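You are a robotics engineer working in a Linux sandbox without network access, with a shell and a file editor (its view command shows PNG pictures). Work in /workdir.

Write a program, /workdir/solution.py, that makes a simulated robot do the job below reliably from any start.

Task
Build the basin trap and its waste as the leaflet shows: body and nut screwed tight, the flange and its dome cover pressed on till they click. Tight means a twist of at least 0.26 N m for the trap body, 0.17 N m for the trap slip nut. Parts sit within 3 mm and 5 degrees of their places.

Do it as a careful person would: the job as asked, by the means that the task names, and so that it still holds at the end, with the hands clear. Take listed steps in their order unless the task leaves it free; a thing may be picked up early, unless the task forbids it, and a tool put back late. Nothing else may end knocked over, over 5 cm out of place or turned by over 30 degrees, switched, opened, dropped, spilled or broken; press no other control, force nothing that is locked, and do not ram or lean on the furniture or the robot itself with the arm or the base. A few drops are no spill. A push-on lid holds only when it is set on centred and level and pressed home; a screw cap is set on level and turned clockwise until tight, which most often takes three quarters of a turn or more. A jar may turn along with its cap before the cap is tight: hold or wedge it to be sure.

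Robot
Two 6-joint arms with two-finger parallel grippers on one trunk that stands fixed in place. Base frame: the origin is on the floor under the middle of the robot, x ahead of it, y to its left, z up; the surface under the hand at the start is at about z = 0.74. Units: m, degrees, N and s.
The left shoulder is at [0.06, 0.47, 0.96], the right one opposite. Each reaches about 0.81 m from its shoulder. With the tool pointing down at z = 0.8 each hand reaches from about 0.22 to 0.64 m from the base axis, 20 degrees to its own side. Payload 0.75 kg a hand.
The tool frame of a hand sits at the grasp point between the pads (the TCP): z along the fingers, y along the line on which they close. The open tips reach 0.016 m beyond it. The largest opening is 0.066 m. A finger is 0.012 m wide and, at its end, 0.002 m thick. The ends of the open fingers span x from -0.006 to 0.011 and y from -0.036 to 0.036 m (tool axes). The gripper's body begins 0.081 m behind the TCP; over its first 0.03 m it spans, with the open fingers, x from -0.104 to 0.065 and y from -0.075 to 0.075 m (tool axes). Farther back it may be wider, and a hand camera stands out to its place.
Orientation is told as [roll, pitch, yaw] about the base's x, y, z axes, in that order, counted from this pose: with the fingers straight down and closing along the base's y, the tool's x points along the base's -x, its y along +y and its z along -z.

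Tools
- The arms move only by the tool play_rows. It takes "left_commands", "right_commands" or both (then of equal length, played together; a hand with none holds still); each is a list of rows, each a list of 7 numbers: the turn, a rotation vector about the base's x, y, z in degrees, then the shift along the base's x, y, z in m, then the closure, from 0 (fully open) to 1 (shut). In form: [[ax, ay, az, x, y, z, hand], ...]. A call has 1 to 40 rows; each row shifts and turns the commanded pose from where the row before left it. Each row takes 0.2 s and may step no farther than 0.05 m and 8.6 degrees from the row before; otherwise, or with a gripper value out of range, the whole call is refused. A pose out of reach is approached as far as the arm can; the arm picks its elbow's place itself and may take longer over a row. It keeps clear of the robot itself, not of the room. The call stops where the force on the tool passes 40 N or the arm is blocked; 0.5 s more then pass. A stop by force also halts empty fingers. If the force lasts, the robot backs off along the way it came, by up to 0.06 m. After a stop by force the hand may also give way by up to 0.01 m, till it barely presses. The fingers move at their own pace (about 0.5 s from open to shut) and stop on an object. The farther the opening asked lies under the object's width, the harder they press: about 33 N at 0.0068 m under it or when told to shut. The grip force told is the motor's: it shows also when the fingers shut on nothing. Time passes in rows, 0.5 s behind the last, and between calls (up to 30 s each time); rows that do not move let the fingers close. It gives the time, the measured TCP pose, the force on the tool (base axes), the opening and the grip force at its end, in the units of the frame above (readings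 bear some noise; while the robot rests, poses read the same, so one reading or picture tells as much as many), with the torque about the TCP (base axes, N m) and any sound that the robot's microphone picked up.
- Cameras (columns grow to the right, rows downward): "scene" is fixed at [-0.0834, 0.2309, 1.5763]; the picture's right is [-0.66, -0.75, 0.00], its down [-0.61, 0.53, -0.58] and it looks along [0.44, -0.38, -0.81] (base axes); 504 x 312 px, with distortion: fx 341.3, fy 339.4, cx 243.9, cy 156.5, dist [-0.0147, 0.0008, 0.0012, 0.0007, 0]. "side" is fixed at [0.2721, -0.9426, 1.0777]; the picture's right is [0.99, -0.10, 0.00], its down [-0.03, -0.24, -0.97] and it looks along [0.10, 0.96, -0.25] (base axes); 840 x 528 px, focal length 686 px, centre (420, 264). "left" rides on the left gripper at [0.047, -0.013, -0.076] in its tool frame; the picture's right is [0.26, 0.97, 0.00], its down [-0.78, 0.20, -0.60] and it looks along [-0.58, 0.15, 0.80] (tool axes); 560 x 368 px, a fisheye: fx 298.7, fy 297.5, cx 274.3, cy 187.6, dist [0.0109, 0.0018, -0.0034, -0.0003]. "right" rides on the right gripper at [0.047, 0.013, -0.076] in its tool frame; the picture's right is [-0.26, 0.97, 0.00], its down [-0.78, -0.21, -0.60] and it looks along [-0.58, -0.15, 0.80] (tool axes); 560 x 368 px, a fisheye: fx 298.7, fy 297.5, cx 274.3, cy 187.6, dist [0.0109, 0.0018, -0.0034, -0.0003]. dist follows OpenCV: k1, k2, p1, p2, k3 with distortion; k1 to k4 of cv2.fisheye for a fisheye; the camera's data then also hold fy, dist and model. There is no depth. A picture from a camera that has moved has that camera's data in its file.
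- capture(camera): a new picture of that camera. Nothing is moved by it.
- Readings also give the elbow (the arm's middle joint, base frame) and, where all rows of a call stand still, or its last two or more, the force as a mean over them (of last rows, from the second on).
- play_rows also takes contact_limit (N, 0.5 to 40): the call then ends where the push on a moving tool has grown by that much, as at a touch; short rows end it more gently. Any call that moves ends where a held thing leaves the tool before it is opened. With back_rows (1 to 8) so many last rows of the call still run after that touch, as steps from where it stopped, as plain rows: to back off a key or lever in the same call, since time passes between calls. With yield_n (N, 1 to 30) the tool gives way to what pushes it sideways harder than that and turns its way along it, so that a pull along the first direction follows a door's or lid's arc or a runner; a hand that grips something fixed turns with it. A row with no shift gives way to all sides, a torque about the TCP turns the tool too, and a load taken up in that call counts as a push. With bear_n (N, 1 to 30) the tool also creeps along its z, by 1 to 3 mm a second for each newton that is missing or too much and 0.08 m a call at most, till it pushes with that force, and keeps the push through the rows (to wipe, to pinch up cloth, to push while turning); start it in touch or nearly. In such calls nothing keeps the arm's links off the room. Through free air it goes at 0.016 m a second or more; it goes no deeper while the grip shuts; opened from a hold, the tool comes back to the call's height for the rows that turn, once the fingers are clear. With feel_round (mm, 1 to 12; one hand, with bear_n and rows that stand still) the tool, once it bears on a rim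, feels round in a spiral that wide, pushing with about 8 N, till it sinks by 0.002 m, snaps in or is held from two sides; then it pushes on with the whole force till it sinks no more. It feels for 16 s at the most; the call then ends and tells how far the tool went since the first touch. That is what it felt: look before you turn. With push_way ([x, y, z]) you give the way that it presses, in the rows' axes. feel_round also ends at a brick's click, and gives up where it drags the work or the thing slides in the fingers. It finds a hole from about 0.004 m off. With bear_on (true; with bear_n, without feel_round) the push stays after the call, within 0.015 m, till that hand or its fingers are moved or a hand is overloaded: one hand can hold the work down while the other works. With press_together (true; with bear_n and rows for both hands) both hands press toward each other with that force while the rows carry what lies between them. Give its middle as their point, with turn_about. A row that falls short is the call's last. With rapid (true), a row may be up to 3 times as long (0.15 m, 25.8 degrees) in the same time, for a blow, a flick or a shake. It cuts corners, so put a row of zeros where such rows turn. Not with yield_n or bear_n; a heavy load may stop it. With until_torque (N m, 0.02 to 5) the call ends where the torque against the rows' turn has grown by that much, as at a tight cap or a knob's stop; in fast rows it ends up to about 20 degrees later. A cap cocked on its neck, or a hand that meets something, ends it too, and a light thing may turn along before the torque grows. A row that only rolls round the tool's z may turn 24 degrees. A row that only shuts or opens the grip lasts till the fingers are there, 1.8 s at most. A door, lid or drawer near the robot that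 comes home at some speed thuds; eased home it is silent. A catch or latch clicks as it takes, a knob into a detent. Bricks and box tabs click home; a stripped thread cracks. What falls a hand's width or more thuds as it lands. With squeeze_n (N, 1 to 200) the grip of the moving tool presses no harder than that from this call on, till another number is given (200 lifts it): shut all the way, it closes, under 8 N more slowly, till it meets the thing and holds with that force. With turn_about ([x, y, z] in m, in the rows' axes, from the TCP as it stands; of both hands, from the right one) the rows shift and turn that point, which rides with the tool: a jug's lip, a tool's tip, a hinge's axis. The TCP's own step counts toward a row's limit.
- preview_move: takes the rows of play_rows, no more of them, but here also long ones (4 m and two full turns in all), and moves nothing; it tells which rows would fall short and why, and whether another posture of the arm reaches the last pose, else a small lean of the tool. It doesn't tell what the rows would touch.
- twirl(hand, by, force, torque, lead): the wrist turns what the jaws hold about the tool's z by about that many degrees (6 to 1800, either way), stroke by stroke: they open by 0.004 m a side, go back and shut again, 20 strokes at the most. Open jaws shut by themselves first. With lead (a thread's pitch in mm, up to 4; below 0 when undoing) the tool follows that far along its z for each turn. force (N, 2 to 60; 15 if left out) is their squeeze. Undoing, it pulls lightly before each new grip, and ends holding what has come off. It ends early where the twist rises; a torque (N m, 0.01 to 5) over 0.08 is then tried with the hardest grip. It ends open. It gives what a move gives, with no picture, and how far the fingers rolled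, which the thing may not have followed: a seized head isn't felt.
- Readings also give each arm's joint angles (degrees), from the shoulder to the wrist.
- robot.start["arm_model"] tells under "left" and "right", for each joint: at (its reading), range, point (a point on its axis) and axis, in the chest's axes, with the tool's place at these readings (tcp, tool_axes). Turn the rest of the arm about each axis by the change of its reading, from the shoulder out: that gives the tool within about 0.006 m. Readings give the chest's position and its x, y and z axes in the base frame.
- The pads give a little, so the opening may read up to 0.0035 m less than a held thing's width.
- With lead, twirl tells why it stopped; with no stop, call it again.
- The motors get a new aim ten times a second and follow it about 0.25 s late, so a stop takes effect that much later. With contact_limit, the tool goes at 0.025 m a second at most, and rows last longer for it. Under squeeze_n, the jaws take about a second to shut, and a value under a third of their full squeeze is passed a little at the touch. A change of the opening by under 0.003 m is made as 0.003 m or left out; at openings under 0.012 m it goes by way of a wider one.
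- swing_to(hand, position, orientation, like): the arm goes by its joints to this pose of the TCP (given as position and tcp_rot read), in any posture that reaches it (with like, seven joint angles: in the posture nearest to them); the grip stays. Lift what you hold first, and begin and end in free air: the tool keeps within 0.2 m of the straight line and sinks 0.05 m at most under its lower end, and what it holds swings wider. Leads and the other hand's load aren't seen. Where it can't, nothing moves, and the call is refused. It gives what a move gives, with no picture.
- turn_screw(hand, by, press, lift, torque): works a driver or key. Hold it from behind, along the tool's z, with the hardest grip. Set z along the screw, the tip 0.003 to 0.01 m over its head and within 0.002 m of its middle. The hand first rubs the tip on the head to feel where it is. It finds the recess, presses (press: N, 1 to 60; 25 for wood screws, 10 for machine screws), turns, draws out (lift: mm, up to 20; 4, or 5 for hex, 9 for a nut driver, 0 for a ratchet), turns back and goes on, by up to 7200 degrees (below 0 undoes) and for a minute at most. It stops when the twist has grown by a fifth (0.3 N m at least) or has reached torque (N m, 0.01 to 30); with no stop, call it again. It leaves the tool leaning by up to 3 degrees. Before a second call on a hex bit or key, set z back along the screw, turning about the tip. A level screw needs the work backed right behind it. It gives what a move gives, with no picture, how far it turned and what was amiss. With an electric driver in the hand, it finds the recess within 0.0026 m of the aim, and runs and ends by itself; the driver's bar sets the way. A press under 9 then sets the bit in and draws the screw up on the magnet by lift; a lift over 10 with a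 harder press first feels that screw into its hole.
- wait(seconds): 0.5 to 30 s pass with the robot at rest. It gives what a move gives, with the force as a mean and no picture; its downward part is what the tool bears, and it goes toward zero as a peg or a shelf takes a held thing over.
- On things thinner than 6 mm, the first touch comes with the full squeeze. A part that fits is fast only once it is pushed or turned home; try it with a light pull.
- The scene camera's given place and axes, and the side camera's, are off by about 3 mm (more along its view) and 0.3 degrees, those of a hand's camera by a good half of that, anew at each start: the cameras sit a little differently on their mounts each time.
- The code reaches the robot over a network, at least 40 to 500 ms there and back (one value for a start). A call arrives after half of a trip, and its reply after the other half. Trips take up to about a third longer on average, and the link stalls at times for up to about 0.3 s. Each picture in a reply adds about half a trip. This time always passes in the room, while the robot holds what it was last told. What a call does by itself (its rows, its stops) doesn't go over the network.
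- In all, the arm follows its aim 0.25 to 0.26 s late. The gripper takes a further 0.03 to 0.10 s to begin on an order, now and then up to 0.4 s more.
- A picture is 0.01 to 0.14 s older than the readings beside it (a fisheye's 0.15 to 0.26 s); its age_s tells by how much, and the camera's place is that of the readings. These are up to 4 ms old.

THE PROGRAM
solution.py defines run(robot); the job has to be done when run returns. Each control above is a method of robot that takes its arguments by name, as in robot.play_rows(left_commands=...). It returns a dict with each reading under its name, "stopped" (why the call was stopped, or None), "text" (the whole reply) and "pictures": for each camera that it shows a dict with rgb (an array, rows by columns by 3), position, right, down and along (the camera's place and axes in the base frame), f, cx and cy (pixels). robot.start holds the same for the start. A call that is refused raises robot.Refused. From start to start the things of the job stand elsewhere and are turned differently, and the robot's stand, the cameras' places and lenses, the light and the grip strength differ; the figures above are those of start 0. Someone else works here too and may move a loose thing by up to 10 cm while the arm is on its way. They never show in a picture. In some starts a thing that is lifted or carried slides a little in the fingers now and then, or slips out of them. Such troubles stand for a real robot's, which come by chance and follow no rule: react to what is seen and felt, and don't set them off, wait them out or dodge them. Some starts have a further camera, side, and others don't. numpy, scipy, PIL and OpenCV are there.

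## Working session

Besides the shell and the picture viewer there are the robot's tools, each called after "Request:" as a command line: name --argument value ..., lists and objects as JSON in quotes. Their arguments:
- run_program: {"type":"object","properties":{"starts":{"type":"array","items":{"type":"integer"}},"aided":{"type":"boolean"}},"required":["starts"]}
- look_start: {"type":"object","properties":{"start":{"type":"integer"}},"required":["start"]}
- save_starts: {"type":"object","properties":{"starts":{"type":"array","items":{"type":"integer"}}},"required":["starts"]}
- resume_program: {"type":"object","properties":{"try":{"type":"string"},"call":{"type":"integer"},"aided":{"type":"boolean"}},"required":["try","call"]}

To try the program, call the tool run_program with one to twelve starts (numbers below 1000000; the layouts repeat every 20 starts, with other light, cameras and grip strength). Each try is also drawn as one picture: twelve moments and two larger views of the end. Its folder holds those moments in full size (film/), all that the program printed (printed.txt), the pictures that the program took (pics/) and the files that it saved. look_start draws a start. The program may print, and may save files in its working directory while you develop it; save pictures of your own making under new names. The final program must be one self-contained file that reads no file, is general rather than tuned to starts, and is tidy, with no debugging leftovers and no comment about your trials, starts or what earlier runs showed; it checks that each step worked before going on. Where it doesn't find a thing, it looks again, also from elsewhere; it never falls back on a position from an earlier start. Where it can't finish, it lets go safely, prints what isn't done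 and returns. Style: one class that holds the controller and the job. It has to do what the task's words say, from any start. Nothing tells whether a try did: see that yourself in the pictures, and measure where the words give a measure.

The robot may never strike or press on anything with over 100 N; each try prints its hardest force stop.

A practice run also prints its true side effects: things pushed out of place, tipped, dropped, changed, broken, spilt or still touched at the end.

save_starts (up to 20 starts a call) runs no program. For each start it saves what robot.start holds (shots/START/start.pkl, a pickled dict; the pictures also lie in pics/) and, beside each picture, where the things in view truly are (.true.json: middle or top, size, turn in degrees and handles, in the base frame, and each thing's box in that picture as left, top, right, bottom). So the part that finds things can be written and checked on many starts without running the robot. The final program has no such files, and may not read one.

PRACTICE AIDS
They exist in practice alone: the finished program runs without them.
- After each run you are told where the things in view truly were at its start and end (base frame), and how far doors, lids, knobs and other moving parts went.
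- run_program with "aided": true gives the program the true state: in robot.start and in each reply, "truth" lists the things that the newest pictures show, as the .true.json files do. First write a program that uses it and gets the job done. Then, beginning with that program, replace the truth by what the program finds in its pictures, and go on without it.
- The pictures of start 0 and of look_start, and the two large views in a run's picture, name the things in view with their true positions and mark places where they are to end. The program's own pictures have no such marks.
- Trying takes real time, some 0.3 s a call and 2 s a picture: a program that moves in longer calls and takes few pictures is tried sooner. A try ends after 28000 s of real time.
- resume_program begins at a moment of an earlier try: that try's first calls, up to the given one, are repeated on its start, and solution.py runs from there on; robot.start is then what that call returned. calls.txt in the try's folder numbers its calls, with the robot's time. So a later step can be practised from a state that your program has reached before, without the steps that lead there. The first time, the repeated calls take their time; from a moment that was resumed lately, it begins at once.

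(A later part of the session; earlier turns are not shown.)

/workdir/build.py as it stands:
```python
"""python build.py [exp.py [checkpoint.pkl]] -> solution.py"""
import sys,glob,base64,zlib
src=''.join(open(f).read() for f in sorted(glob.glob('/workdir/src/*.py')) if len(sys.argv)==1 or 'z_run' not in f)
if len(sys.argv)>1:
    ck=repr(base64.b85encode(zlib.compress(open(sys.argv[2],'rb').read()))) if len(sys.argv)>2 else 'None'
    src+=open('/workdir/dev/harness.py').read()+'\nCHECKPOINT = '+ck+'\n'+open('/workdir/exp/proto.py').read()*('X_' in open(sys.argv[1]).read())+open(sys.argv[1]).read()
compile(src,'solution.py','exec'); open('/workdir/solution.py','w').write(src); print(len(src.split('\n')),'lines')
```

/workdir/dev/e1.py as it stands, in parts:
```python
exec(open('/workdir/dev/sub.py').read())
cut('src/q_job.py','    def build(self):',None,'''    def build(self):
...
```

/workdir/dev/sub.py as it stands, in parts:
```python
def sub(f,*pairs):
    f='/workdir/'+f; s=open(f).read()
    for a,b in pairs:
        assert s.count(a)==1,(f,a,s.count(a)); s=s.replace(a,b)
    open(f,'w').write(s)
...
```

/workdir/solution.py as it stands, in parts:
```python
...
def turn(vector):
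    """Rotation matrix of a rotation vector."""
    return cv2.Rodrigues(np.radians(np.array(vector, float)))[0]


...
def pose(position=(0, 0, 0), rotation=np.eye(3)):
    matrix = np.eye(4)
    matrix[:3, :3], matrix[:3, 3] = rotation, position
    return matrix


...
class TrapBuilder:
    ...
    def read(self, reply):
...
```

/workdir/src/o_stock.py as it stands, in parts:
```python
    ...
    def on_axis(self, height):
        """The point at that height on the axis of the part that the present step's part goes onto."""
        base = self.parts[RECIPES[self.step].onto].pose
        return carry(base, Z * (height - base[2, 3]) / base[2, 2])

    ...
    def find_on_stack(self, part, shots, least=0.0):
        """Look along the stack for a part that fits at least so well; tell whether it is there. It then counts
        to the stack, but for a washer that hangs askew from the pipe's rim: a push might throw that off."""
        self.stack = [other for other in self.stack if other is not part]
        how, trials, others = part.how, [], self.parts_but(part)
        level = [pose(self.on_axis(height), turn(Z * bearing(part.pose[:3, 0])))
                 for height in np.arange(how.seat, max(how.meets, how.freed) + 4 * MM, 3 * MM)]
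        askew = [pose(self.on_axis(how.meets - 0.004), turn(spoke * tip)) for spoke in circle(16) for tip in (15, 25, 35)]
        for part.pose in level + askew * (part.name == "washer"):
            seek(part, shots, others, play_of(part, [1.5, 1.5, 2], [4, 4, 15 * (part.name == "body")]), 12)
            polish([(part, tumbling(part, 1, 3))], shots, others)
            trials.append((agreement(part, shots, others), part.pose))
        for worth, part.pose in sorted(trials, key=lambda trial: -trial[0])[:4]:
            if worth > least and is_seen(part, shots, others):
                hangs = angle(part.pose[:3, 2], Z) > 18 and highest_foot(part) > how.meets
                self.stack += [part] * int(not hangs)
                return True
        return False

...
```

```bash
cd /workdir && cat dev/stock.py dev/t_pipe2.py dev/mkck.py exp/job.py dev/harness.py dev/sub.py; ls v/*.pkl | head -60; ls shots | tr '\n' ' '
```

```text
"""python dev/stock.py PATTERN [verbose parts]: re-stock cases against the truth"""
exec(open('/workdir/dev/lib.py').read())
import os
def case(f):
    ck,raw=pickle.load(open(f,'rb')); B=builder_of(ck); S=[]
    for d in raw:
        sh=SimpleNamespace(**d); sh.image=cv2.GaussianBlur(cv2.imdecode(sh.image,1).astype(np.float32),(0,0),.7); prepare(sh); S.append(sh)
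    if B.leaflet is None:
        for h in HANDS:
            bal=white_balance([s for s in S if s.hand==h][:6])
            for sh in S:
                if sh.hand==h: sh.balance=bal
        B.leaflet=find_leaflet(S)
    for arm in B.arms: arm.held=None
    if B.stack:
        B.stack=[p for p in B.stack if p.name in B.done]
        foot=centre_of(S[-1].truth,'bowl')*[1,1,0]; B.stack[0].pose[:3,3]=foot; B.square_up()
    return B,S
def judge(B,S):
    tr=S[-1].truth; out=[]
    for n in RECIPES:
        if n in B.done: continue
        c=centre_of(tr,n); on=B.stack and np.hypot(*(c-B.stack[0].pose[:3,3])[:2])<.02
        p=B.parts.get(n)
        if p is None:
            if not on: out.append('**%s missing %s'%(n,(c*1e3).round()))
            continue
        e=np.linalg.norm(carry(p.pose,[.013*(n=='body'),0,p.height/2])-c)*1e3; tl=angle(p.pose[:3,2],Z)
        bad=e>5 or (abs(tl-tr[n]['tilt'])>8 and n!='pipe')
        if bad or p.worth<.18: out.append('%s%s %.2f e%.0f %d/%d%s'%('**'*bool(bad),n,p.worth,e,tl,tr[n]['tilt'],' (on stack)'*bool(on)))
    return out
if __name__=='__main__':
    for f in sorted(glob.glob('/workdir/v/stock/'+sys.argv[1]+'.pkl')):
        t=time.time(); B,S=case(f)
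        if os.environ.get('FORGET'): B.known={}
        d=B.find_loose_parts(S)
        print(os.path.basename(f)[:-4],len(S),'done',len(B.done),'doubts',len(d),' | '.join(judge(B,S)),'t%d'%(time.time()-t),flush=True)
import sys; A=sys.argv[1:]; sys.argv=['x']
exec(open('/workdir/dev/dry.py').read())
name=A[2]; tip=eval(A[3])
for seed in range(int(A[0]),int(A[1])):
    b,desc=make(seed,True); r=b.rng; p=b.parts[name]; b.site=b.choose_site()
    k=list(RECIPES).index(name); b.done=list(RECIPES)[:k]; b.step=name; b.stack=[b.parts[n] for n in b.done]; b.stack[0].pose=pose(b.site); b.square_up()
    m0=middle_of(p)*[1,1,0]
    for _ in range(500):
        spot=(m0 if seed%2 else b.site)+r.uniform(-.1,.1,3)*[1,1,0]
        p.pose=shifted(rested(p,turn(Z*r.uniform(0,360))@tip),spot+Z*floor_under(spot))
        ends=beyond_board(carry(p.pose,p.skin))
        if fits(b,p) and (ends.max()<0 or ends.min()>.006) and b.off_platform(carry(p.pose,p.skin)).min()>.005: break
    at=(middle_of(p)*1e3).round(); ax=bearing(p.pose[:3,2]); t=time.time()
    try: b.build_in(name); ok='OK'
    except Exception as e: ok='FAIL %s'%e
    print(seed,desc,ok,at,'axis %.0f'%ax,'t%d'%(time.time()-t),' '.join(b.log),flush=True)
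"""mkck.py RUN START CALL NDONE OFFERED boardx boardy boardyaw bowlx bowly -> v/ck_START.pkl : a state to resume a final-build run from (hands at home)"""
import sys; A=sys.argv[1:]; sys.argv=sys.argv[:1]
exec(open('/workdir/dev/replay.py').read())
run,start,call,ndone=map(int,A[:4]); offered=A[4]; bx,by,byaw,x,y=map(float,A[5:])
b=replayed(run,start); b.shots(30,75)
c=carry(inverse(pose([bx,by,.748],turn(Z*(byaw+90)))),[x,y,.748])*[1,1,0]
b.done=list(RECIPES)[:ndone]; b.step=list(RECIPES)[ndone]; b.offered=None if offered=='-' else offered
b.stack=[new_part(n,pose(c+Z*RECIPES[n].seat)) for n in b.done]; b.parts={p.name:p for p in b.stack}; b.site=c
V={k:v for k,v in vars(b).items() if k not in('robot','reply','first','files','dir')}; V['from_work']=1; V['rehome']=1
pickle.dump((call,V,{}),open('/workdir/v/ck_%d.pkl'%start,'wb')); print(c)
# traced full job
def fmt(v): return np.round(np.asarray(v) * 1e3, 1).tolist()
def where(p): return '%s at %s tilt %.1f' % (p.name, fmt(p.pose[:3, 3]), angle(p.pose[:3, 2], Z))
def truth_of(n):
    t = TRUTH.get(n)
    return ' | true mid %s tilt %s z %s' % (np.round(true_at(n) * 1e3).tolist(), t['tilt'], np.round((np.array(t['foot_top_z']) - .748) * 1e3).tolist()) if t and 'board' in TRUTH else ''
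_is_seen = is_seen
def is_seen(part, shots, others):
    r = _is_seen(part, shots, others); is_seen.last = (round(float(agreement(part, shots, others)), 3), bool(r)); return r
class T_(TrapBuilder):
    tag = ''
    def say(s, *a): print('[%d %.0fs]' % (s.robot.n, s.reply['time']), *a)
    def mark(s):
        sync()
        for sh in SHOTS[-2:]:
            if s.robot.n - sh['n'] < 3: sh['drawn'] = {n: p.pose.copy() for n, p in s.parts.items()}
    def snap(s, arm):
        sh = TrapBuilder.snap(s, arm); keep(sh, str(s.step), s.robot.png); sh.slim.update(n=s.robot.n, drawn={n: p.pose.copy() for n, p in s.parts.items()}); return sh
    def survey(s):
        r = TrapBuilder.survey(s); sync(); return r
    def take_stock(s, *a):
        TrapBuilder.take_stock(s, *a)
        for p in s.parts.values(): s.say('stock', where(p), truth_of(p.name))
        s.stock_call = s.robot.n
    def find_loose_parts(s, shots):
        s.quiet = True; r = TrapBuilder.find_loose_parts(s, shots); s.quiet = False; s.say('doubts', fmt(r), 'found', len(s.parts)); return r
    def build_in(s, name):
        s.tries = getattr(s, 'tries', 0) + 1; checkpoint(s, '%02d_%s' % (s.tries, name)); s.say('=== STEP', name); TrapBuilder.build_in(s, name)
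    def choose_site(s):
        r = TrapBuilder.choose_site(s); s.say('site', fmt(r), 'reach', s.reaches(r[None]).ravel(), 'in way', [p.name for p in s.in_the_way(r)]); return r
    def plan(s, part, places, *a):
        t = time.process_time(); r = TrapBuilder.plan(s, part, places, *a)
        s.say('plan', part.name, len(places), 'places ->', r and (r.arm.name, 'slant %.0f' % angle(r.grasp[:3, 2], -Z), 'lean %.0f' % angle(r.tool[:3, 2], -Z), 'cost %.0f' % r.cost, r.near[0].round().tolist()), 'cpu %.1f' % (time.process_time() - t)); return r
    def refit(s, part, shots, shift):
        T = part.pose; r = TrapBuilder.refit(s, part, shots, shift); s.mark()
        if not getattr(s, 'quiet', 0): s.say('refit', where(part), 'moved', fmt(step_between(T, part.pose)[:3]), is_seen.last, truth_of(part.name))
        return r
    def close_on(s, arm, part):
        try: TrapBuilder.close_on(s, arm, part)
        finally: s.say('closed gap', fmt(arm.gap))
    def check_hold(s, arm, shot):
        H = arm.hold; TrapBuilder.check_hold(s, arm, shot); s.mark(); d = step_between(H, arm.hold)
        s.say('hold', arm.held.name, 'change', fmt(d[:3]), d[3:].round(1), 'agree %.2f' % agreement(arm.held, [shot], []), 'gap', fmt(arm.gap))
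    def bring(s, arm, *a):
        r = TrapBuilder.bring(s, arm, *a); s.say('brought to', fmt(r[:3, 3]), 'q', arm.q.round()); return r
    def find_stack(s, shots, *a):
        T = s.stack[0].pose; r = TrapBuilder.find_stack(s, shots, *a); s.mark(); s.stack_note = 'stack moved %s agree %.2f' % (fmt((s.stack[0].pose - T)[:2, 3]), r); return r
    def sight(s, arm):
        TrapBuilder.sight(s, arm); s.mark(); p = arm.held; b = s.parts[RECIPES[s.step].onto]
        s.say('sight: off axis', fmt(p.pose[:2, 3] - s.on_axis(p.pose[2, 3])[:2]), 'z', fmt(p.pose[2, 3]), 'tilt', np.degrees(p.pose[:2, 2]).round(1), 'base tilt', np.degrees(b.pose[:2, 2]).round(1), s.stack_note)
    def settle(s, arm, goal, within=.0005, tries=5):
        n = s.robot.n; r = TrapBuilder.settle(s, arm, goal, within, tries)
        if within < .0008: s.say('  settled', fmt(step_between(goal, s.tool(arm))[:3]), 'in', s.robot.n - n)
        return r
    def lower(s, arm, goal, most, *a):
        n = s.robot.n; s.pushed = 0
        try: TrapBuilder.lower(s, arm, goal, most, *a)
        finally: s.say('  lowered: left', fmt(step_between(goal, s.tool(arm))[:3]), 'in', s.robot.n - n, 'push', s.pushed, 'F', s.reply[arm.name + '_ft_force'])
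    def steer(s, arm, path, free=True, push=np.zeros(3)):
        s.pushed = -push[2]; TrapBuilder.steer(s, arm, path, free, push)
        if hasattr(s, 'turning'): s.turning.append('%d:%.2f/%.1f/z%.1f' % (-push[2], s.reply[arm.name + '_torque'][2], abs(arm.aim[5] - arm.q[5]), s.tool(arm)[2, 3] * 1e3))
    def stroke(s, arm, part):
        s.turning = []; q = arm.q[5]
        try: return TrapBuilder.stroke(s, arm, part)
        finally: s.say('stroke', arm.name, 'q5 %.0f..%.0f' % (q, arm.q[5]), ' '.join(s.turning)); del s.turning
    def take_hold(s, part):
        checkpoint(s, 'hold%d' % s.robot.n); r = TrapBuilder.take_hold(s, part); s.mark(); s.say('regrip', where(part), s.stack_note, truth_of(part.name)); return r
    def lift_stack(s, arm, h):
        TrapBuilder.lift_stack(s, arm, h); s.say('lifted', where(s.stack[0]), 'gap', fmt(arm.gap))
    def brace(s, arm):
        TrapBuilder.brace(s, arm); h = s.other(arm); s.say('braced', h.name, h.q.round(), 'lean %.0f' % angle(s.tool(h)[:3, 2], -Z), s.stack_note, truth_of('bowl'), 'F', s.reply[arm.name + '_ft_force'], s.reply[h.name + '_ft_force'])
    def twist(s, arm, n):
        r = TrapBuilder.twist(s, arm, n); s.twists.append('%.0f:%.2f/%.1f%s' % (arm.q[5], r, abs(arm.aim[5] - arm.q[5]), '*' * (n > 1))); return r
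    def tighten(s, arm, part):
        s.twists = []
        try: return TrapBuilder.tighten(s, arm, part)
        finally: s.say('tighten', arm.name, len(s.twists), 'run %.2f' % np.median([float(t.split(':')[1].split('/')[0]) for t in s.twists] or [0]), ' '.join(s.twists[-24:]))
    def inspect(s, arm, part):
        try: r = TrapBuilder.inspect(s, arm, part)
        finally: s.mark(); s.say('inspect', where(part), is_seen.last, s.stack_note, truth_of(part.name))
        s.say('  proud', fmt(r)); return r
    def view(s, arm, *w):
        r = TrapBuilder.view(s, arm, *w)
        if not r: s.say('no viewpoint', arm.name, fmt(w[0]))
        return r
    def dip(s, arm, point, target, depth):
        n = s.robot.n; TrapBuilder.dip(s, arm, point, target, depth); s.say('  dipped in', s.robot.n - n, 'off', fmt(carry(s.tool(arm), point) - target), 'F', s.reply[arm.name + '_ft_force'])
    def route(s, arm, goal, detours=0):
        r = TrapBuilder.route(s, arm, goal, detours)
        if detours: s.say('DETOUR', arm.name, r is not None, arm.q.round(), goal.round())
        return r
    def swing(s, arm, q):
        a = arm.q; TrapBuilder.swing(s, arm, q)
        if s.leaflet is not None and (np.abs(q - HOME).max() > 0 or np.abs(a - q).max() > 2 or np.abs(arm.q - q).max() > 2): s.say('swing', arm.name, a.round(), q.round(), 'off', (arm.q - q).round(1))
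    def work(s):
        s.setbacks = getattr(s, 'setbacks', -1) + 1
        if s.setbacks > MAX_SETBACKS: raise KeyboardInterrupt('too many setbacks')
        try:
            if s.resumed: s.resumed = False; return s.carry_on()
            s.from_work = 1; checkpoint(s, 'work%d' % s.setbacks); s.from_work = 0; return TrapBuilder.work(s)
        except Exception as e:
            if not isinstance(e, Setback): print('ERROR', traceback.format_exc()[-1500:])
            s.say('SETBACK', e, [f.name for f in traceback.extract_tb(e.__traceback__) if f.name not in ('steer', 'play')][-7:]); raise
MAX_SETBACKS = 6
def experiment(robot):
    b = builder(robot, T_); b.setbacks = -1; b.resumed = CHECKPOINT is not None and not getattr(b, 'from_work', 0); b.build(); b.say('finished', b.done)
    print(' ' * 2000); b.say('finished', len(b.done), 'setbacks', b.setbacks)


# ================================================================== dev harness (never in the final file)
import resource, pickle, time, base64, zlib, traceback
np.set_printoptions(precision=2, suppress=True, linewidth=220)
KEYS = {'bowl': 'bowl', 'seal': 'seal', 'pipe': 'pipe', 'washer': 'washer', 'slip ring': 'ring', 'basket': 'basket', 'body': 'body',
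        'nut': 'nut', 'flange': 'flange', 'dome': 'dome', 'teal work board': 'board', 'leaflet': 'leaflet'}
LOG = []
TRUTH = {}
def note_truth(r):
    for t in r.get('truth') or []:
        for k, n in KEYS.items():
            if k in t['name'] and (n != 'leaflet') == ('leaflet' not in t['name']): TRUTH[n] = t
class Spy:
    def __init__(s, robot, n=0):
        s._r = robot; s.start = robot.start; s.n = n; note_truth(robot.start)
        LOG.append(('start', {}, {}, n))
    def __getattr__(s, name):
        f = getattr(s._r, name)
        if name == 'Refused': return f
        def call(**kw):
            r = f(**kw); s.n += 1; note_truth(r)
            LOG.append((name, kw, {k: v for k, v in r.items() if k not in ('pictures', 'truth') and (k != 'text' or name != 'capture')}, s.n))
            if name == 'capture': s.png = cv2.imencode('.png', r['pictures'][kw['camera']]['rgb'])[1]
            else:
                snd = [l for l in r.get('text', '').split('\n') if any(w in l.lower() for w in ('sound', 'click', 'thud', 'heard', 'crack'))]
                if snd: print('   [%d] SOUND' % s.n, snd)
            return r
        return call
def board_frame():
    b = TRUTH['board']; return pose([*b['centre'][:2], 0.748], turn(Z * (b['yaw'] + 90)))
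def true_at(n): return carry(inverse(board_frame()), TRUTH[n]['centre'])
def tell(*names):
    for n in names:
        t = TRUTH.get(n)
        if t: print('     truth', n, true_at(n) * 1e3, 'yaw', t['yaw'], 'tilt', t['tilt'], 'z', (np.array(t['foot_top_z']) - .748) * 1e3)
SHOTS = []
RECENT = []
def keep(shot, tag='', png=None):
    shot.slim = dict(hand=shot.hand, q=shot.q, gap=shot.gap, lens=shot.lens, image=png, tag=tag, truth=dict(TRUTH)); SHOTS.append(shot.slim)
    RECENT.append(shot); sync(); del RECENT[:-14]
    if len(SHOTS) > 14: del RECENT[:-2]
    return shot
def sync():
    for sh in RECENT: sh.slim.update(tool=sh.tool, camera=sh.camera, balance=getattr(sh, 'balance', None))
def dump():
    sync(); pickle.dump(SHOTS, open('shots.pkl', 'wb')); pickle.dump(LOG, open('log.pkl', 'wb'))
def checkpoint(b, name):
    pickle.dump((b.robot.n, {k: v for k, v in vars(b).items() if k not in ('robot', 'reply')}, dict(TRUTH)), open('ck_%s.pkl' % name, 'wb'))
    print('checkpoint', name, 'call', b.robot.n)
def builder(robot, cls=None):
    cls = cls or TrapBuilder
    if CHECKPOINT is None: return cls(Spy(robot))
    n, state, truth = pickle.loads(zlib.decompress(base64.b85decode(CHECKPOINT)))
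    TRUTH.update(truth); b = cls.__new__(cls); vars(b).update(offered=None, lifter=None, tightness={}); vars(b).update(state); vars(b).setdefault('known', dict(b.parts)); b.robot = Spy(robot, n); [vars(p).update(how=RECIPES.get(p.name)) for p in b.parts.values()]; [vars(a).setdefault('rows', 0) for a in b.arms]
    if 'left_position' in robot.start: b.read(robot.start)
    if vars(b).pop('rehome', 0):
        print('home off', [(a.q - HOME).round() for a in b.arms]); [b.swing(a, HOME) for a in b.arms]
    return b
def run(robot):
    t = time.process_time()
    try: experiment(robot)
    except (Exception, KeyboardInterrupt): print(traceback.format_exc()[-1500:]); print(' ' * 1900); print(traceback.format_exc()[-100:])
    dump(); print('cpu', round(time.process_time() - t, 1), 'MB', resource.getrusage(resource.RUSAGE_SELF).ru_maxrss // 1024, 'calls', len(LOG), 'pictures', sum(l[0] == 'capture' for l in LOG))
def sub(f,*pairs):
    f='/workdir/'+f; s=open(f).read()
    for a,b in pairs:
        assert s.count(a)==1,(f,a,s.count(a)); s=s.replace(a,b)
    open(f,'w').write(s)
def cut(f,a,b,new):
    f='/workdir/'+f; s=open(f).read(); i=s.index(a); j=s.index(b,i) if b else len(s); open(f,'w').write(s[:i]+new+s[j:])
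v/ck_229.pkl
v/loc1.pkl
0 1 10 11 12 13 14 15 16 17 18 19 2 205 221 224 229 232 3 4 5 6 7 8 80 9 
```

```bash
cd /workdir && ls v/stock | wc -l; ls v/stock | grep _0 | wc -l; (OMP_NUM_THREADS=1 FORGET=1 timeout 570 python dev/stock.py '*_0' > v/reg_a.txt 2>&1 &) ; for t in 90 152 180; do echo tip $t; OMP_NUM_THREADS=1 timeout 180 python dev/t_pipe2.py 0 4 body "turn(Y*$t)" 2>&1 | cut -c1-400; done; cat v/reg_a.txt
```

```text
73
22
tip 90
0 L0 OK [-41. -33.  55.] axis 63 t6 body: set body 0 [-112.  -96.]
1 L1 OK [  -3. -112.   55.] axis 147 t4 body: set body 0 [ -16. -216.]
2 L2 OK [-40.  70.  56.] axis 146 t6 body: set body 0 [ -64. -216.]
3 L3 OK [  88. -194.   56.] axis -174 t4 body: set body 0 [  44. -216.]
tip 152
tip 180
36_42_0 22 done 0 doubts 0  t19
36_44_0 22 done 0 doubts 0  t17
36_45_0 22 done 0 doubts 0  t18
36_49_0 22 done 0 doubts 0  t20
36_54_0 22 done 0 doubts 0 seal 0.18 e1 0/0 t21
36_60_0 22 done 0 doubts 0  t25
40_43_0 22 done 0 doubts 0  t20
40_46_0 22 done 0 doubts 0 seal 0.17 e1 0/0 t22
40_48_0 22 done 0 doubts 0 **body 0.27 e6 91/91 t23
40_49_0 22 done 0 doubts 0  t22
40_52_0 22 done 0 doubts 0 seal 0.18 e1 0/0 t22
40_55_0 22 done 0 doubts 0  t20
40_61_0 22 done 0 doubts 0  t20
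40_64_0 22 done 0 doubts 0  t20
41_43_0 22 done 0 doubts 0  t20
41_46_0 22 done 0 doubts 0 seal 0.17 e1 0/0 t20
41_48_0 22 done 0 doubts 0  t21
41_49_0 22 done 0 doubts 0  t20
```

```bash
cd /workdir && cat dev/dry.py; cat src/n_planning.py
```

```text
"""planning-only whole job: python dev/dry.py seed0 seed1 [own]"""
exec(open('/workdir/dev/lib.py').read())
import traceback,copy
CK={}
for f in sorted(glob.glob('/workdir/runs/*/ck_01_bowl.pkl')): CK[int(f.split('start')[1].split('/')[0])%20]=f
def seek(*a,**k): return .2
def polish(*a,**k): return .2
class D(TrapBuilder):
    def say(s,*a): s.log.append(' '.join(map(str,a)))
    def sync(s):
        for a in s.arms:
            if a.held: a.held.pose=s.tool(a)@a.hold
    def steer(s,arm,path,free=True,push=None): arm.q=arm.aim=np.array(path[-1]); s.sync()
    def swing(s,arm,q): arm.q=arm.aim=np.array(q); s.sync()
    def play(s,arm,aims,**k): pass
    def ease(s,arm): pass
    def set_grip(s,arm,gap,squeeze=200): arm.gap=gap
    def close_on(s,arm,part): arm.gap=part.how.width
    def look(s,arm): return SimpleNamespace(tool=s.tool(arm))
    def refit(s,part,shots,shift): return True
    def check_hold(s,arm,shot):
        if not getattr(arm,'noisy',None) is arm.source:
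            arm.noisy=arm.source; r=s.rng; w=arm.held.name in WALL
            T=s.tool(arm); c=carry(T,Z*TIP); P_=shifted(turned(arm.held.pose,turn(T[:3,:3]@(r.normal(0,1,3)*[1.5 if w else .4,1,.3])),c),r.normal(0,.0005,3))
            arm.hold=inverse(T)@P_; s.sync()
    def set_down(s,arm,places):
        part=arm.held; TrapBuilder.set_down(s,arm,places)
        if part.pose[2,2]>.99: part.pose=pose(part.pose[:3,3]*[1,1,0],turn(Z*bearing(part.pose[:3,0])))
        else: part.pose=shifted(part.pose,Z*.0015)
        s.say('set',part.name,'%.0f'%angle(part.pose[:3,2],Z),(part.pose[:2,3]*1e3).round())
    def find_stack(s,*a): return .2
    def search_stack(s,*a): pass
    def sight(s,arm): pass
    def dip(s,arm,point,target,depth): s.go(arm,shifted(s.tool(arm),target-Z*depth-carry(s.tool(arm),point)))
    def lower(s,arm,goal,most,until=None): s.go(arm,goal)
    def height_over_seat(s,part,shots):
        s.stack=[p for p in s.stack if p is not part]+[part]; return part.pose[2,3]-part.how.seat
    def inspect(s,arm,part):
        if part.name in('ring','nut') and part.pose[2,3]>part.how.seat+.012: part.pose=pose(s.on_axis(part.how.seat+(.009 if part.name=='nut' else .01)))
        if not s.watch(arm,part.how.seat+part.height): s.say('NOVIEW',part.name)
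        return s.height_over_seat(part,0)
    def push_home(s,part,across=None):
        arm=TrapBuilder.push_home(s,part,across); s.pushes=getattr(s,'pushes',0)+1
        part.pose=pose(s.on_axis(part.how.seat+(.003 if across is None else 0)))
        if across is not None and part.name in CLICKING: s.clicked.add(part.name)
        return arm
    def wind(s,arm,part): return True
    def take_stock(s,*a):
        s.stack=[p for p in s.stack if p.name in s.done]
        if s.offered and s.offered not in s.done and s.stack and distance_to(s.parts[s.offered].pose[None,:3,3],s.stack)[0]<0: s.stack.append(s.parts[s.offered])
        s.look_round(lambda side:[(np.array([x,side*y,0]),side*sw) for x,y,sw in OVERVIEW[:1]])
    def build_in(s,name):
        if name==s.move_at: s.displace()
        s.say(name+':'); TrapBuilder.build_in(s,name)
    def displace(s):
        s.move_at=None; p=s.parts[s.step]; T=p.pose
        for _ in range(50):
            d=s.rng.uniform(.03,.1)*circle(360)[s.rng.integers(360)]; p.pose=shifted(T,d)
            m=middle_of(p); 
            if beyond_board(m)<-.03 and beyond_board(middle_of(P(p.name,T)))<-.03 and fits(s,p): s.say('(moved',p.name,(m*1e3).round(),')'); return
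        p.pose=T
def fits(b,p):
    pts=carry(p.pose,p.skin); others=b.parts_but(p)+b.fixtures*(p.name not in('seal','washer','ring'))
    return distance_to(pts,others).min()>.004 and off_leaflet(pts,b.leaflet).min()>.01
def make(seed,own):
    r=np.random.default_rng(seed); ls=sorted(CK); a=ls[seed%len(ls)]
    b=builder_of(CK[a]); b.__class__=D; b.rng=r; b.log=[]; b.move_at=None; desc='L%d'%a
    for arm in b.arms: arm.q=arm.aim=HOME.copy(); arm.gap=.066; arm.rows=0
    if not own:
        for name in ('bowl','body','pipe','nut','flange','basket','dome'):
            T=b.parts[name].pose
            for _ in range(6):
                o=builder_of(CK[ls[r.integers(len(ls))]]).parts[name]; m=middle_of(o)
                free=beyond_board(m)<-.05
                b.parts[name].pose=turned(o.pose,turn(Z*r.uniform(-180,180)*(free and abs(o.pose[2,2])<.3)),m)
                if fits(b,b.parts[name]): break
            else: b.parts[name].pose=T
        if r.random()<.5: b.move_at=['bowl','body','pipe','nut','flange','basket','dome'][r.integers(7)]
    return b,desc
def dry(seed,own):
    b,desc=make(seed,own); t=time.time(); fails=[]
    for k in range(4):
        try:
            if k: b.free_hands(); b.take_stock()
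            b.carry_on(); break
        except Exception as e:
            fails.append('%s: %s %s'%(b.step,e,[f.name for f in traceback.extract_tb(e.__traceback__)][-5:])); b.say('SETBACK')
    print(seed,desc,'OK' if len(b.done)==10 else 'FAIL','t%d'%(time.time()-t),'reach',b.reaches(b.site[None]).ravel() if b.site is not None else '',' '.join(b.log),*['\n     '+f for f in fails],flush=True)
    return b
if __name__=='__main__' and len(sys.argv)>2 and sys.argv[0].endswith('dry.py'):
    for seed in range(int(sys.argv[1]),int(sys.argv[2])): dry(seed,len(sys.argv)>3)

    # -------------------------------------------------------------- finding the way

    def other(self, arm):
        return self.arms[arm is self.arms[0]]

    def shoulder(self, arm):
        return carry(base_pose(arm.name, arm.errors), SHOULDER[arm.name])

    def parts_but(self, *but):
        return [part for part in self.parts.values() if not any(part is one for one in but)]

    def cloud(self, arm, q, gap):
        """Points on a hand and its forearm, and the room that each of them needs."""
        tool = self.tool(arm, q)
        elbow = carry(base_pose(arm.name, arm.errors), elbow_at(arm.name, q))
        forearm = np.linspace(elbow, carry(tool, -Z * HAND_LENGTH), 8)
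        return np.vstack([hand_points(tool, gap), forearm]), np.r_[HAND_MARGIN, [0.045] * 8]

    def room(self, points, *but):
        """Distance of points from the table and all that lies on it."""
        centre = points.mean(0)
        span = np.linalg.norm(points - centre, axis=1).max() + 0.12
        near = [part for part in self.parts_but(*but) + self.fixtures
                if np.linalg.norm(part.pose[:3, 3] - centre) < span]
        return np.min([points[:, 2] - floor_under(points) - self.unknown_height,
                       off_leaflet(points, self.leaflet), distance_to(points, near)], 0)

    def margins(self, arm, q, gap, but=(), load=False):
        """The room that each point of a hand, and of its load, has to spare at these joint angles."""
        points, needs = self.cloud(arm, q, gap)
        if load:
            points = np.vstack([points, carry(self.tool(arm, q) @ arm.hold, arm.held.skin)])
            needs = np.r_[needs, np.zeros(len(arm.held.skin))]
        other = self.other(arm)
        theirs, their_needs = self.cloud(other, other.q, other.gap)
        apart, index = cKDTree(theirs).query(points, distance_upper_bound=0.12)
        apart -= np.r_[their_needs, 0][index] + 0.004
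        own = off_platform(carry(inverse(base_pose(arm.name, arm.errors)), points))
        return np.min([self.room(points, arm.held, *but), apart, own], 0) - needs

    def clearance(self, arm, q):
        return self.margins(arm, q, arm.gap, load=bool(arm.held)).min()

    def way_up(self, arm, q, rise, back=0.0):
        """Joint angles that raise the tool and back it off, drawing it in as far as the arm's length asks."""
        tool = shifted(backed(self.tool(arm, q), back), Z * rise)
        wrist = carry(tool, -Z * HAND_LENGTH) - self.shoulder(arm)
        excess = np.linalg.norm(wrist[:2]) - np.sqrt(max(0.598**2 - wrist[2]**2, 0))
        return self.line(arm, q, shifted(tool, -unit(wrist * [1, 1, 0]) * max(excess, 0)), 0.03) if rise + back else []

    def route(self, arm, goal, detours=0):
        """The lowest clear path to joint angles: direct, by way of home or by one of some random
        detours. None if there is none."""
        least = min(self.clearance(arm, arm.q), self.clearance(arm, goal))
        need = min(0.015, 0.7 * least - MM, least - MM) - 0.003 * (detours > 0)
        level = self.tool(arm, goal)[2, 3] - self.tool(arm)[2, 3]
        rises = [(0, 0)] + [(rise + max(level, 0), rise + max(-level, 0)) for rise in (0, 0.04, 0.09, 0.15, 0.22)]
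        ends = [(self.way_up(arm, arm.q, first, back), self.way_up(arm, goal, last, back))
                for back in (0, 0.06) for first, last in rises]
        asides = filter(allowed, [end + self.chance.normal(0, 15, 6) for end in [arm.q, goal] * detours])
        for via, (out, into) in product([[], [HOME], *([aside] for aside in asides)], ends):
            if out is None or into is None:
                continue
            stops = [[arm.q, *out][-1], *via, [goal, *into][-1]]
            over = sum((self.between(arm, a, b) for a, b in zip(stops, stops[1:])), [])
            path = out + over + [goal, *into][::-1][1:]
            if all(self.clearance(arm, q) > need for q in path) and \
                    all(self.clearance(arm, (a + b) / 2) > need for a, b in zip([arm.q, *path], path)):
                return path
        return None

    def travel(self, arm, goal):
        """Go to joint angles round whatever is in the way, swinging by the joints through a straight wrist."""
        if np.abs(goal - arm.q).max() < 1:
            return
        path = self.route(arm, goal) or self.route(arm, goal, 40)
        if path is None:
            raise Setback("found no clear way for the %s hand" % arm.name)
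        for bend, stretch in groupby((q for q in path if abs(q[4]) > STRAIGHT_WRIST), lambda q: np.sign(q[4])):
            stretch = list(stretch)
            if bend != np.sign(arm.q[4]):
                self.swing(arm, stretch[0])
            self.steer(arm, stretch)

    def strain(self, q):
        """How awkward a posture is: near a straight elbow or wrist, or a joint's limit."""
        spare = np.minimum(q - JOINT_LOW, JOINT_HIGH - q).min()
        wrist = max(30 - abs(q[4]), 0) + 10 * (q[4] < 0) + (abs(q[3]) + abs(q[5])) / 40
        return max(50 - q[2], 0) + max(12 - spare, 0) + wrist

    def easiest(self, arm, options, gap, rise=0.0, but=(), wound=False):
        """Of some (cost, tool pose), the one that is least awkward and least crowded, with room
        to back off and to rise; None if none is clear. Wound, the wrist can turn far clockwise.
        A part lies in the fingers a little otherwise than planned, so a loaded hand makes do with less room."""
        ranked, best, least = [], None, (-4 if arm.held else -1) * MM
        for cost, tool in options:
            q = self.joints(arm, tool, HOME)
            near = q is not None and [q, *(self.joints(arm, there, q) for there in
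                                           (backed(tool, 0.03), shifted(tool, Z * rise)))]
            if near and all(at is not None for at in near):
                cost += max(map(self.strain, near)) + wound * (MIRROR[arm.name] * q[5] + 160) / 4
                ranked.append(SimpleNamespace(cost=cost, arm=arm, tool=tool, near=near))
        for option in sorted(ranked, key=lambda option: option.cost):
            if best and best.cost < option.cost + 0.5 * best.crowding:
                break
            margins = np.concatenate([self.margins(arm, q, gap, but) for q in option.near[:2]])
            option.crowding = 300 * np.linalg.norm(np.maximum(0.008 - margins, 0))
            option.cost += option.crowding + 3000 * max(0.002 - margins.min(), 0)
            if margins.min() > least and (best is None or option.cost < best.cost):
                best = option
        return best

    def viewpoint(self, arm, target, distance, lean, heading, either_way=False):
        """Joint angles from which a hand sees a point, as nearly as may be from that far, at that
        lean and along that heading; None if it can't see the point at all."""
        options, own = [], bearing(target - self.shoulder(arm))
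        sight = arm.mount[:3, :3] @ unit(np.array([0, -0.27, 1]))
        for swing, tip, scale in product(range(-90, 91, 15), (-15, 0, 15, 30, 45, 60), (1, 1.2, 1.5, 1.9)):
            axes = tool_axes(own + swing, tip)
            q = self.joints(arm, pose(target - axes @ (arm.mount[:3, 3] + sight * distance * scale), axes), HOME)
            if q is not None:
                askew = abs(wrap(2 * (own + swing - heading)) / 2 if either_way else wrap(own + swing - heading))
                options.append((40 * scale + abs(tip - lean) / 2 + askew / 3 + self.strain(q) / 4, q))
        others = [part for part in self.parts.values() if distance_to(target[None], [part])[0] > 0.02]
        for _, q in sorted(options, key=lambda option: option[0])[:120]:
            eye = true_camera(arm, arm.errors, q)[:3, 3]
            if not hidden(target[None], eye, others)[0] and self.clearance(arm, q) > 0.018 and self.route(arm, q):
                return q
        return None

    def park(self, arm):
        """Send a hand home. Over many rows, or at a stop, the motors' aim strays from what is known of it."""
        self.travel(arm, HOME)
        if arm.rows > 100:
            self.swing(arm, HOME)

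    def park_both(self):
        """Send both hands home, first the one that has a clear way."""
        for arm in sorted(self.arms, key=lambda arm: self.route(arm, HOME) is None):
            self.park(arm)
```

```bash
cd /workdir && cat v/reg_a.txt | tail -5; (OMP_NUM_THREADS=1 timeout 550 python dev/t_pipe2.py 0 3 body "turn(Y*152)" > v/t152.txt 2>&1 &); OMP_NUM_THREADS=1 timeout 550 python dev/t_pipe2.py 0 3 body "turn(Y*180)" > v/t180.txt 2>&1; cat v/t152.txt v/t180.txt | cut -c1-400
```

```text
40_64_0 22 done 0 doubts 0  t20
41_43_0 22 done 0 doubts 0  t20
41_46_0 22 done 0 doubts 0 seal 0.17 e1 0/0 t20
41_48_0 22 done 0 doubts 0  t21
41_49_0 22 done 0 doubts 0  t20
0 L0 OK [-41. -33.  46.] axis 63 t224 body: set body 94 [ -32. -166.] set body 94 [-130.  -59.] set body 0 [-112. -216.]
1 L1 FAIL found no way to take the body [  -3. -112.   46.] axis 147 t143 body: set nut 0 [-112. -192.]
2 L2 FAIL found no way to take the body [-40.  70.  46.] axis 146 t86 body:
0 L0 OK [-41. -33.  41.] axis 63 t381 body: set body 94 [ -86. -125.] set body 94 [ -32. -166.] set body 94 [-130.  -59.] set body 0 [-112. -216.]
1 L1 FAIL found no way to take the body [  -3. -112.   41.] axis 147 t150 body: set nut 0 [-112. -192.]
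```

```bash
cd /workdir; pgrep -af python | head; cat v/reg_a.txt | tail -6; sed -n 215,275p runs/049_start224/calls.txt | cut -c1-150; cat runs/049_start224/printed.txt | head -20
```

```text
41_48_0 22 done 0 doubts 0  t21
41_49_0 22 done 0 doubts 0  t20
41_52_0 22 done 0 doubts 0  t22
41_55_0 22 done 0 doubts 0  t34
41_61_0 22 done 0 doubts 0  t35
41_64_0 22 done 0 doubts 0  t34
215 500.3 s play_rows
216 502.1 s play_rows
217 502.3 s capture
218 503.6 s play_rows
219 504.8 s play_rows
220 505.8 s play_rows
221 507.8 s play_rows
222 508.8 s play_rows
223 514.3 s play_rows
224 519.2 s play_rows
225 519.5 s capture
226 524.7 s play_rows
227 525.0 s capture
228 530.5 s play_rows
229 530.8 s capture
230 537.2 s play_rows
231 537.5 s capture
232 545.1 s play_rows
233 545.4 s capture
234 549.1 s play_rows
235 549.4 s capture
236 554.6 s play_rows
237 555.6 s swing_to
238 560.5 s play_rows
239 560.7 s capture
240 565.1 s play_rows
241 565.3 s capture
242 569.9 s play_rows
243 570.2 s capture
244 576.4 s play_rows
245 576.7 s capture
246 582.7 s play_rows
247 583.0 s capture
248 586.2 s play_rows
249 586.5 s capture
250 591.9 s play_rows
251 592.9 s swing_to
252 606.9 s play_rows
253 607.2 s capture
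254 612.5 s play_rows
255 612.8 s capture
256 617.1 s play_rows
257 617.4 s capture
258 622.2 s play_rows
259 622.5 s capture
260 628.4 s play_rows
261 644.0 s play_rows
262 645.0 s play_rows
263 645.3 s capture
264 646.7 s play_rows
265 647.9 s play_rows
266 648.9 s play_rows
267 650.9 s play_rows
268 651.9 s play_rows
269 658.6 s play_rows
270 659.6 s swing_to
271 664.6 s play_rows
272 665.0 s capture
273 669.2 s play_rows
274 669.5 s capture
275 673.8 s play_rows
Setback: the body has been moved
Setback: the body is not where it was
Setback: the body is not where it was
Setback: the body is not where it was
Setback: found no way to take the body
Setback: found no way to take the body
Setback: the body is not where it was
Setback: found no way to take the body
Done: bowl, seal
Not done: body, pipe, washer, ring, nut, flange, basket, dome
```

```bash
cd /workdir && OMP_NUM_THREADS=1 python dev/mkck.py 49 224 251 2 - .448 .069 -91 .335 -.038 && python build.py exp/job.py v/ck_224.pkl
```

```text
[-0.11 -0.11  0.  ]
2391 lines
```

Request:
resume_program --try "049_start224" --call 251 --aided true

```text
start 224: the program ran to its end; ended at 2237 s after 848 calls; force stops 0; side effects: none; picture: runs/057_start224/film.png
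truly, at the start (base frame, m): trap bowl middle [0.435, -0.005, 0.773], turned 169.0 degrees; large trap seal middle [0.375, 0.194, 0.757], turned -91.0 degrees; trap inlet pipe middle [0.526, 0.186, 0.8], turned -90.0 degrees; trap cone washer middle [0.441, 0.294, 0.758], turned -91.0 degrees; trap slip ring middle [0.361, 0.295, 0.756], turned -91.0 degrees; hair catcher basket middle [0.586, 0.221, 0.767], turned 56.0 degrees; trap body middle [0.542, -0.081, 0.789], turned -91.0 degrees; trap slip nut middle [0.358, 0.027, 0.76], turned -11.0 degrees; basin waste flange middle [0.459, -0.238, 0.764], turned -168.0 degrees; waste dome cover middle [0.349, -0.185, 0.755], turned 176.0 degrees; teal work board middle [0.448, 0.069, 0.753], turned -91.0 degrees
truly, at the end (base frame, m): trap bowl middle [0.335, -0.051, 0.773], turned 114.0 degrees; large trap seal middle [0.335, -0.051, 0.786], turned 122.0 degrees; trap inlet pipe middle [0.335, -0.051, 0.866], turned -141.0 degrees; trap cone washer middle [0.334, -0.051, 0.873], turned 69.0 degrees; trap slip ring middle [0.334, -0.051, 0.878], turned 9.0 degrees; hair catcher basket middle [0.335, -0.05, 0.944], turned 14.0 degrees; trap body middle [0.344, -0.041, 0.829], turned 48.0 degrees; trap slip nut middle [0.335, -0.051, 0.872], turned -27.0 degrees; basin waste flange middle [0.335, -0.051, 0.926], turned 105.0 degrees; waste dome cover middle [0.335, -0.05, 0.962], turned -169.0 degrees
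truly, parts that move: heated towel rail switch slides from 0 (shut) to 13 (open) mm: 0 at the start, 0 to 0 on the way, 0 at the end
2.0 (0.207, True) stack moved [-0.6, 0.8] agree 0.14  | true mid [-111.0, -122.0, 216.0] tilt 0 z [208.0, 223.0]
[1078 2179s]   proud 3.2
[1087 2210s]   dipped in 2 off [0.2, -0.6, -0.8] F [1.4, 1.1, 0.0]
   [1094] SOUND ['heard: snap']
[1094 2226s]   lowered: left [0.5, 0.0, 4.9] in 7 push 18.0 F [2.6, 2.7, 18.6]
[1099 2237s] finished ['bowl', 'seal', 'body', 'pipe', 'washer', 'ring', 'nut', 'flange', 'basket', 'dome']
                                                                                                                                                                                                                                                                                                                                                                                                                                                                                                                                                                                                                                                                                                                                                                                                                                                                                                                                                                                                                                                                                                                                                                                                                                                                                                                                                                                                                                                                                                                                                                                                                                                                                                                                                                                                                                                                                                                 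                                                                                                                                                               
[1099 2237s] finished 10 setbacks 0
cpu 69.6 MB 368 calls 849 pictures 128
```

```bash
cd /workdir && grep -n "STEP\|stock body\|plan body\|refit body" runs/057_start224/printed.txt | cut -c1-220 | head -20; OMP_NUM_THREADS=1 python dev/mkck.py 49 232 637 4 washer .394 -.14 -90 .283 -.069 && python build.py exp/job.py v/ck_232.pkl
```

```text
9:[288 702s] stock body at [43.2, -105.8, 56.2] tilt 90.8  | true mid [26.0, -141.0, 42.0] tilt 90 z [0.0, 84.0]
16:[288 702s] === STEP body
17:[288 702s] plan body 24 places -> None cpu 0.0
18:[288 702s] plan body 24 places -> ('left', 'slant 0', 'lean 0', 'cost 0', [32.0, 31.0, 90.0, -1.0, 58.0, 3.0]) cpu 0.0
19:[288 702s] plan body 24 places -> ('left', 'slant 0', 'lean 0', 'cost 0', [45.0, 35.0, 83.0, -1.0, 61.0, 1.0]) cpu 0.0
20:[288 702s] plan body 24 places -> ('left', 'slant 0', 'lean 0', 'cost 0', [22.0, 36.0, 81.0, -0.0, 62.0, -7.0]) cpu 0.0
21:[288 702s] plan body 24 places -> ('left', 'slant 0', 'lean 0', 'cost 0', [38.0, 37.0, 79.0, -0.0, 63.0, 9.0]) cpu 0.0
22:[288 702s] plan body 24 places -> None cpu 0.0
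23:[288 702s] plan body 24 places -> None cpu 0.0
24:[288 702s] plan body 24 places -> None cpu 0.0
25:[288 702s] plan body 24 places -> ('right', 'slant 0', 'lean 0', 'cost 0', [43.0, 44.0, 65.0, -2.0, 73.0, -1.0]) cpu 0.0
26:[288 702s] plan body 24 places -> None cpu 0.0
27:[288 702s] plan body 24 places -> ('right', 'slant 0', 'lean 0', 'cost 0', [41.0, 41.0, 72.0, -2.0, 70.0, -3.0]) cpu 0.0
28:[288 702s] plan body 24 places -> ('right', 'slant 0', 'lean 0', 'cost 0', [36.0, 50.0, 55.0, -2.0, 78.0, 7.0]) cpu 0.0
29:[288 702s] plan body 24 places -> None cpu 0.1
30:[288 702s] plan body 24 places -> None cpu 0.0
31:[288 702s] plan body 24 places -> None cpu 0.0
32:[288 702s] plan body 24 places -> None cpu 0.0
33:[288 702s] plan body 72 places -> ('right', 'slant 20', 'lean 71', 'cost 13', [34.0, 41.0, 115.0, -36.0, -47.0, 13.0]) cpu 0.9
35:[293 719s] refit body at [43.3, -105.5, 57.4] tilt 90.8 moved [0.1, 0.4, 1.2] (0.177, True)  | true mid [26.0, -141.0, 42.0] tilt 90 z [0.0, 84.0]
[-0.11  0.07  0.  ]
2391 lines
```

Request:
resume_program --try "049_start232" --call 637 --aided true

```text
start 232: the program ran to its end; ended at 2555 s after 605 calls; force stops 0; side effects: none; picture: runs/058_start232/film.png
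truly, at the start (base frame, m): trap bowl middle [0.33, -0.096, 0.773], turned -105.0 degrees; large trap seal middle [0.319, -0.005, 0.757], turned -90.0 degrees; trap inlet pipe middle [0.445, 0.173, 0.792], turned -24.0 degrees; trap cone washer middle [0.384, 0.085, 0.758], turned -90.0 degrees; trap slip ring middle [0.304, 0.085, 0.756], turned -90.0 degrees; hair catcher basket middle [0.45, 0.062, 0.767], turned 89.0 degrees; trap body middle [0.501, -0.077, 0.774], turned -123.0 degrees; trap slip nut middle [0.29, -0.191, 0.76], turned 142.0 degrees; basin waste flange middle [0.29, -0.454, 0.763], turned -67.0 degrees; waste dome cover middle [0.492, -0.423, 0.752], turned 85.0 degrees; teal work board middle [0.394, -0.14, 0.753], turned -90.0 degrees; basin trap leaflet middle [0.695, -0.205, 0.873], turned -92.0 degrees
truly, at the end (base frame, m): trap bowl middle [0.275, -0.075, 0.773], turned -171.0 degrees; large trap seal middle [0.275, -0.076, 0.786], turned -65.0 degrees; trap inlet pipe middle [0.275, -0.075, 0.866], turned -77.0 degrees; trap cone washer middle [0.275, -0.075, 0.873], turned 35.0 degrees; trap slip ring middle [0.275, -0.075, 0.878], turned -133.0 degrees; hair catcher basket middle [0.275, -0.075, 0.944], turned 76.0 degrees; trap body middle [0.281, -0.087, 0.829], turned -62.0 degrees; trap slip nut middle [0.275, -0.075, 0.872], turned 139.0 degrees; basin waste flange middle [0.275, -0.075, 0.926], turned -13.0 degrees; waste dome cover middle [0.275, -0.075, 0.962], turned -132.0 degrees
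truly, parts that move: heated towel rail switch slides from 0 (shut) to 13 (open) mm: 0 at the start, 0 to 0 on the way, 0 at the end
(0.183, True) stack moved [-0.5, -0.0] agree 0.20  | true mid [-118.0, 65.0, 216.0] tilt 0 z [208.0, 223.0]
[1219 2499s]   proud 2.5
[1230 2529s]   dipped in 3 off [-0.7, -1.1, -1.4] F [-0.2, -2.2, -0.1]
   [1237] SOUND ['heard: snap']
[1237 2545s]   lowered: left [-0.5, -0.8, 3.4] in 7 push 18.0 F [0.7, 1.3, 16.8]
[1242 2555s] finished ['bowl', 'seal', 'body', 'pipe', 'washer', 'ring', 'nut', 'flange', 'basket', 'dome']
                                                                                                                                                                                                                                                                                                                                                                                                                                                                                                                                                                                                                                                                                                                                                                                                                                                                                                                                                                                                                                                                                                                                                                                                                                                                                                                                                                                                                                                                                                                                                                                                                                                                                                                                                                                                                                                                                                                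                                                                                                                                                                
[1242 2555s] finished 10 setbacks 0
cpu 56.8 MB 349 calls 606 pictures 98
```

```bash
cd /workdir; grep -n "STEP\|washer\|SETBACK\|sight" runs/058_start232/printed.txt | grep -v "plan " | cut -c1-220 | head -30
python - <<'E'
exec(open('/workdir/dev/sub.py').read())
sub('src/o_stock.py',("""        askew = [pose(self.on_axis(how.meets - 0.004), turn(spoke * tip)) for spoke in circle(16) for tip in (15, 25, 35)]
""","""        askew = [pose(self.on_axis(how.meets - 0.004), turn(spoke * tip))
                 for spoke in circle(16) for tip in (15, 25, 35)]
"""))
E
python build.py && python dev/lint.py; awk 'length>120' solution.py | wc -l; rm -rf src_059; cp -r src src_059
```

```text
13:[675 1468s] stock washer at [-114.0, 70.3, 165.3] tilt 27.6  | true mid [-115.0, 70.0, 168.0] tilt 27 z [155.0, 181.0]
14:checkpoint 01_washer call 675
15:[675 1468s] === STEP washer
17:[678 1478s] refit washer at [-115.5, 70.8, 165.7] tilt 27.6 moved [-1.5, 0.5, 0.5] (0.229, True)  | true mid [-115.0, 70.0, 168.0] tilt 27 z [155.0, 181.0]
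18:[681 1484s] refit washer at [-115.3, 70.7, 165.6] tilt 27.4 moved [0.2, -0.1, -0.2] (0.271, True)  | true mid [-115.0, 70.0, 168.0] tilt 27 z [155.0, 181.0]
21:[691 1500s] hold washer change [0.4, 0.2, 0.3] [-0.7 -1.2 -0. ] agree 0.25 gap 3.6
23:[696 1512s] hold washer change [-0.3, -0.1, 0.5] [ 0.8 -0.9  0. ] agree 0.26 gap 3.6
24:[696 1512s] sight: off axis [-1.2, -0.3] z 185.9 tilt [-2.2  1.8] base tilt [0.3 0.2] stack moved [-0.3, 0.4] agree 0.20
25:[700 1517s] hold washer change [0.0, -0.1, -0.6] [-0.6 -0.9 -0. ] agree 0.25 gap 3.6
26:[700 1517s] sight: off axis [0.7, 0.8] z 175.6 tilt [-0.7  0.6] base tilt [ 0.9 -0.6] stack moved [0.2, -0.1] agree 0.19
29:[707 1528s] hold washer change [-0.1, -0.1, -0.5] [-0.8 -2.  -0. ] agree 0.23 gap 3.6
30:[707 1528s] sight: off axis [0.1, -0.5] z 168.0 tilt [ 0.7 -0.7] base tilt [ 0.5 -0.3] stack moved [0.0, 0.1] agree 0.20
31:[714 1537s] inspect washer at [-114.4, 69.7, 165.1] tilt 1.7 (0.199, True) stack moved [-0.7, -0.2] agree 0.21  | true mid [-114.0, 70.0, 166.0] tilt 9 z [159.0, 174.0]
35:[747 1616s] inspect washer at [-114.6, 70.3, 122.0] tilt 0.9 (0.209, True) stack moved [-0.1, 0.0] agree 0.18  | true mid [-114.0, 70.0, 125.0] tilt 0 z [122.0, 129.0]
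38:[747 1616s] === STEP ring
47:[773 1684s] sight: off axis [-1.8, 1.4] z 184.7 tilt [-0.2  0.1] base tilt [ 0.2 -0.2] stack moved [0.5, -0.4] agree 0.21
49:[778 1691s] sight: off axis [0.7, 0.3] z 176.5 tilt [-0.2 -0.1] base tilt [ 0.1 -0.2] stack moved [-0.1, -0.0] agree 0.21
53:[786 1704s] sight: off axis [0.2, 0.4] z 160.8 tilt [-6.  -8.6] base tilt [ 0.1 -0.5] stack moved [0.2, -0.2] agree 0.18
57:[793 1717s] === STEP nut
66:[818 1772s] sight: off axis [-0.9, 1.6] z 184.2 tilt [1.4 0.5] base tilt [ 0.7 -0.3] stack moved [0.3, -0.4] agree 0.22
68:[822 1778s] sight: off axis [-0.5, -1.2] z 177.8 tilt [-1.2 -0.3] base tilt [ 0.8 -0.4] stack moved [-0.0, 0.1] agree 0.19
72:[837 1804s] sight: off axis [1.0, -0.0] z 141.9 tilt [ 1.3 -0.2] base tilt [0.1 0.4] stack moved [0.1, 0.6] agree 0.17
101:[1035 2136s] === STEP flange
110:[1060 2200s] sight: off axis [-2.3, 3.5] z 185.2 tilt [-0.8 -1.2] base tilt [0. 0.] stack moved [0.5, -0.4] agree 0.25
112:[1064 2205s] sight: off axis [-0.1, 0.8] z 175.0 tilt [ 0.3 -0.5] base tilt [0. 0.] stack moved [-0.2, 0.3] agree 0.23
116:[1080 2232s] sight: off axis [-0.3, -1.7] z 157.3 tilt [-0.2  0.4] base tilt [0. 0.] stack moved [-0.0, -0.3] agree 0.24
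123:[1120 2312s] === STEP basket
132:[1140 2354s] sight: off axis [-2.3, -0.6] z 217.7 tilt [-0.6  1.7] base tilt [0. 0.] stack moved [0.7, -0.5] agree 0.16
134:[1144 2359s] sight: off axis [0.4, -0.0] z 210.1 tilt [0.7 0.8] base tilt [0. 0.] stack moved [0.1, -0.3] agree 0.18
138:[1163 2393s] sight: off axis [-1.7, 0.3] z 181.8 tilt [ 4.4 -4.6] base tilt [0. 0.] stack moved [0.2, -0.4] agree 0.14
2093 lines
unused def run
unused def __init__
undefined set()
unknown self. set()
long []
0
```

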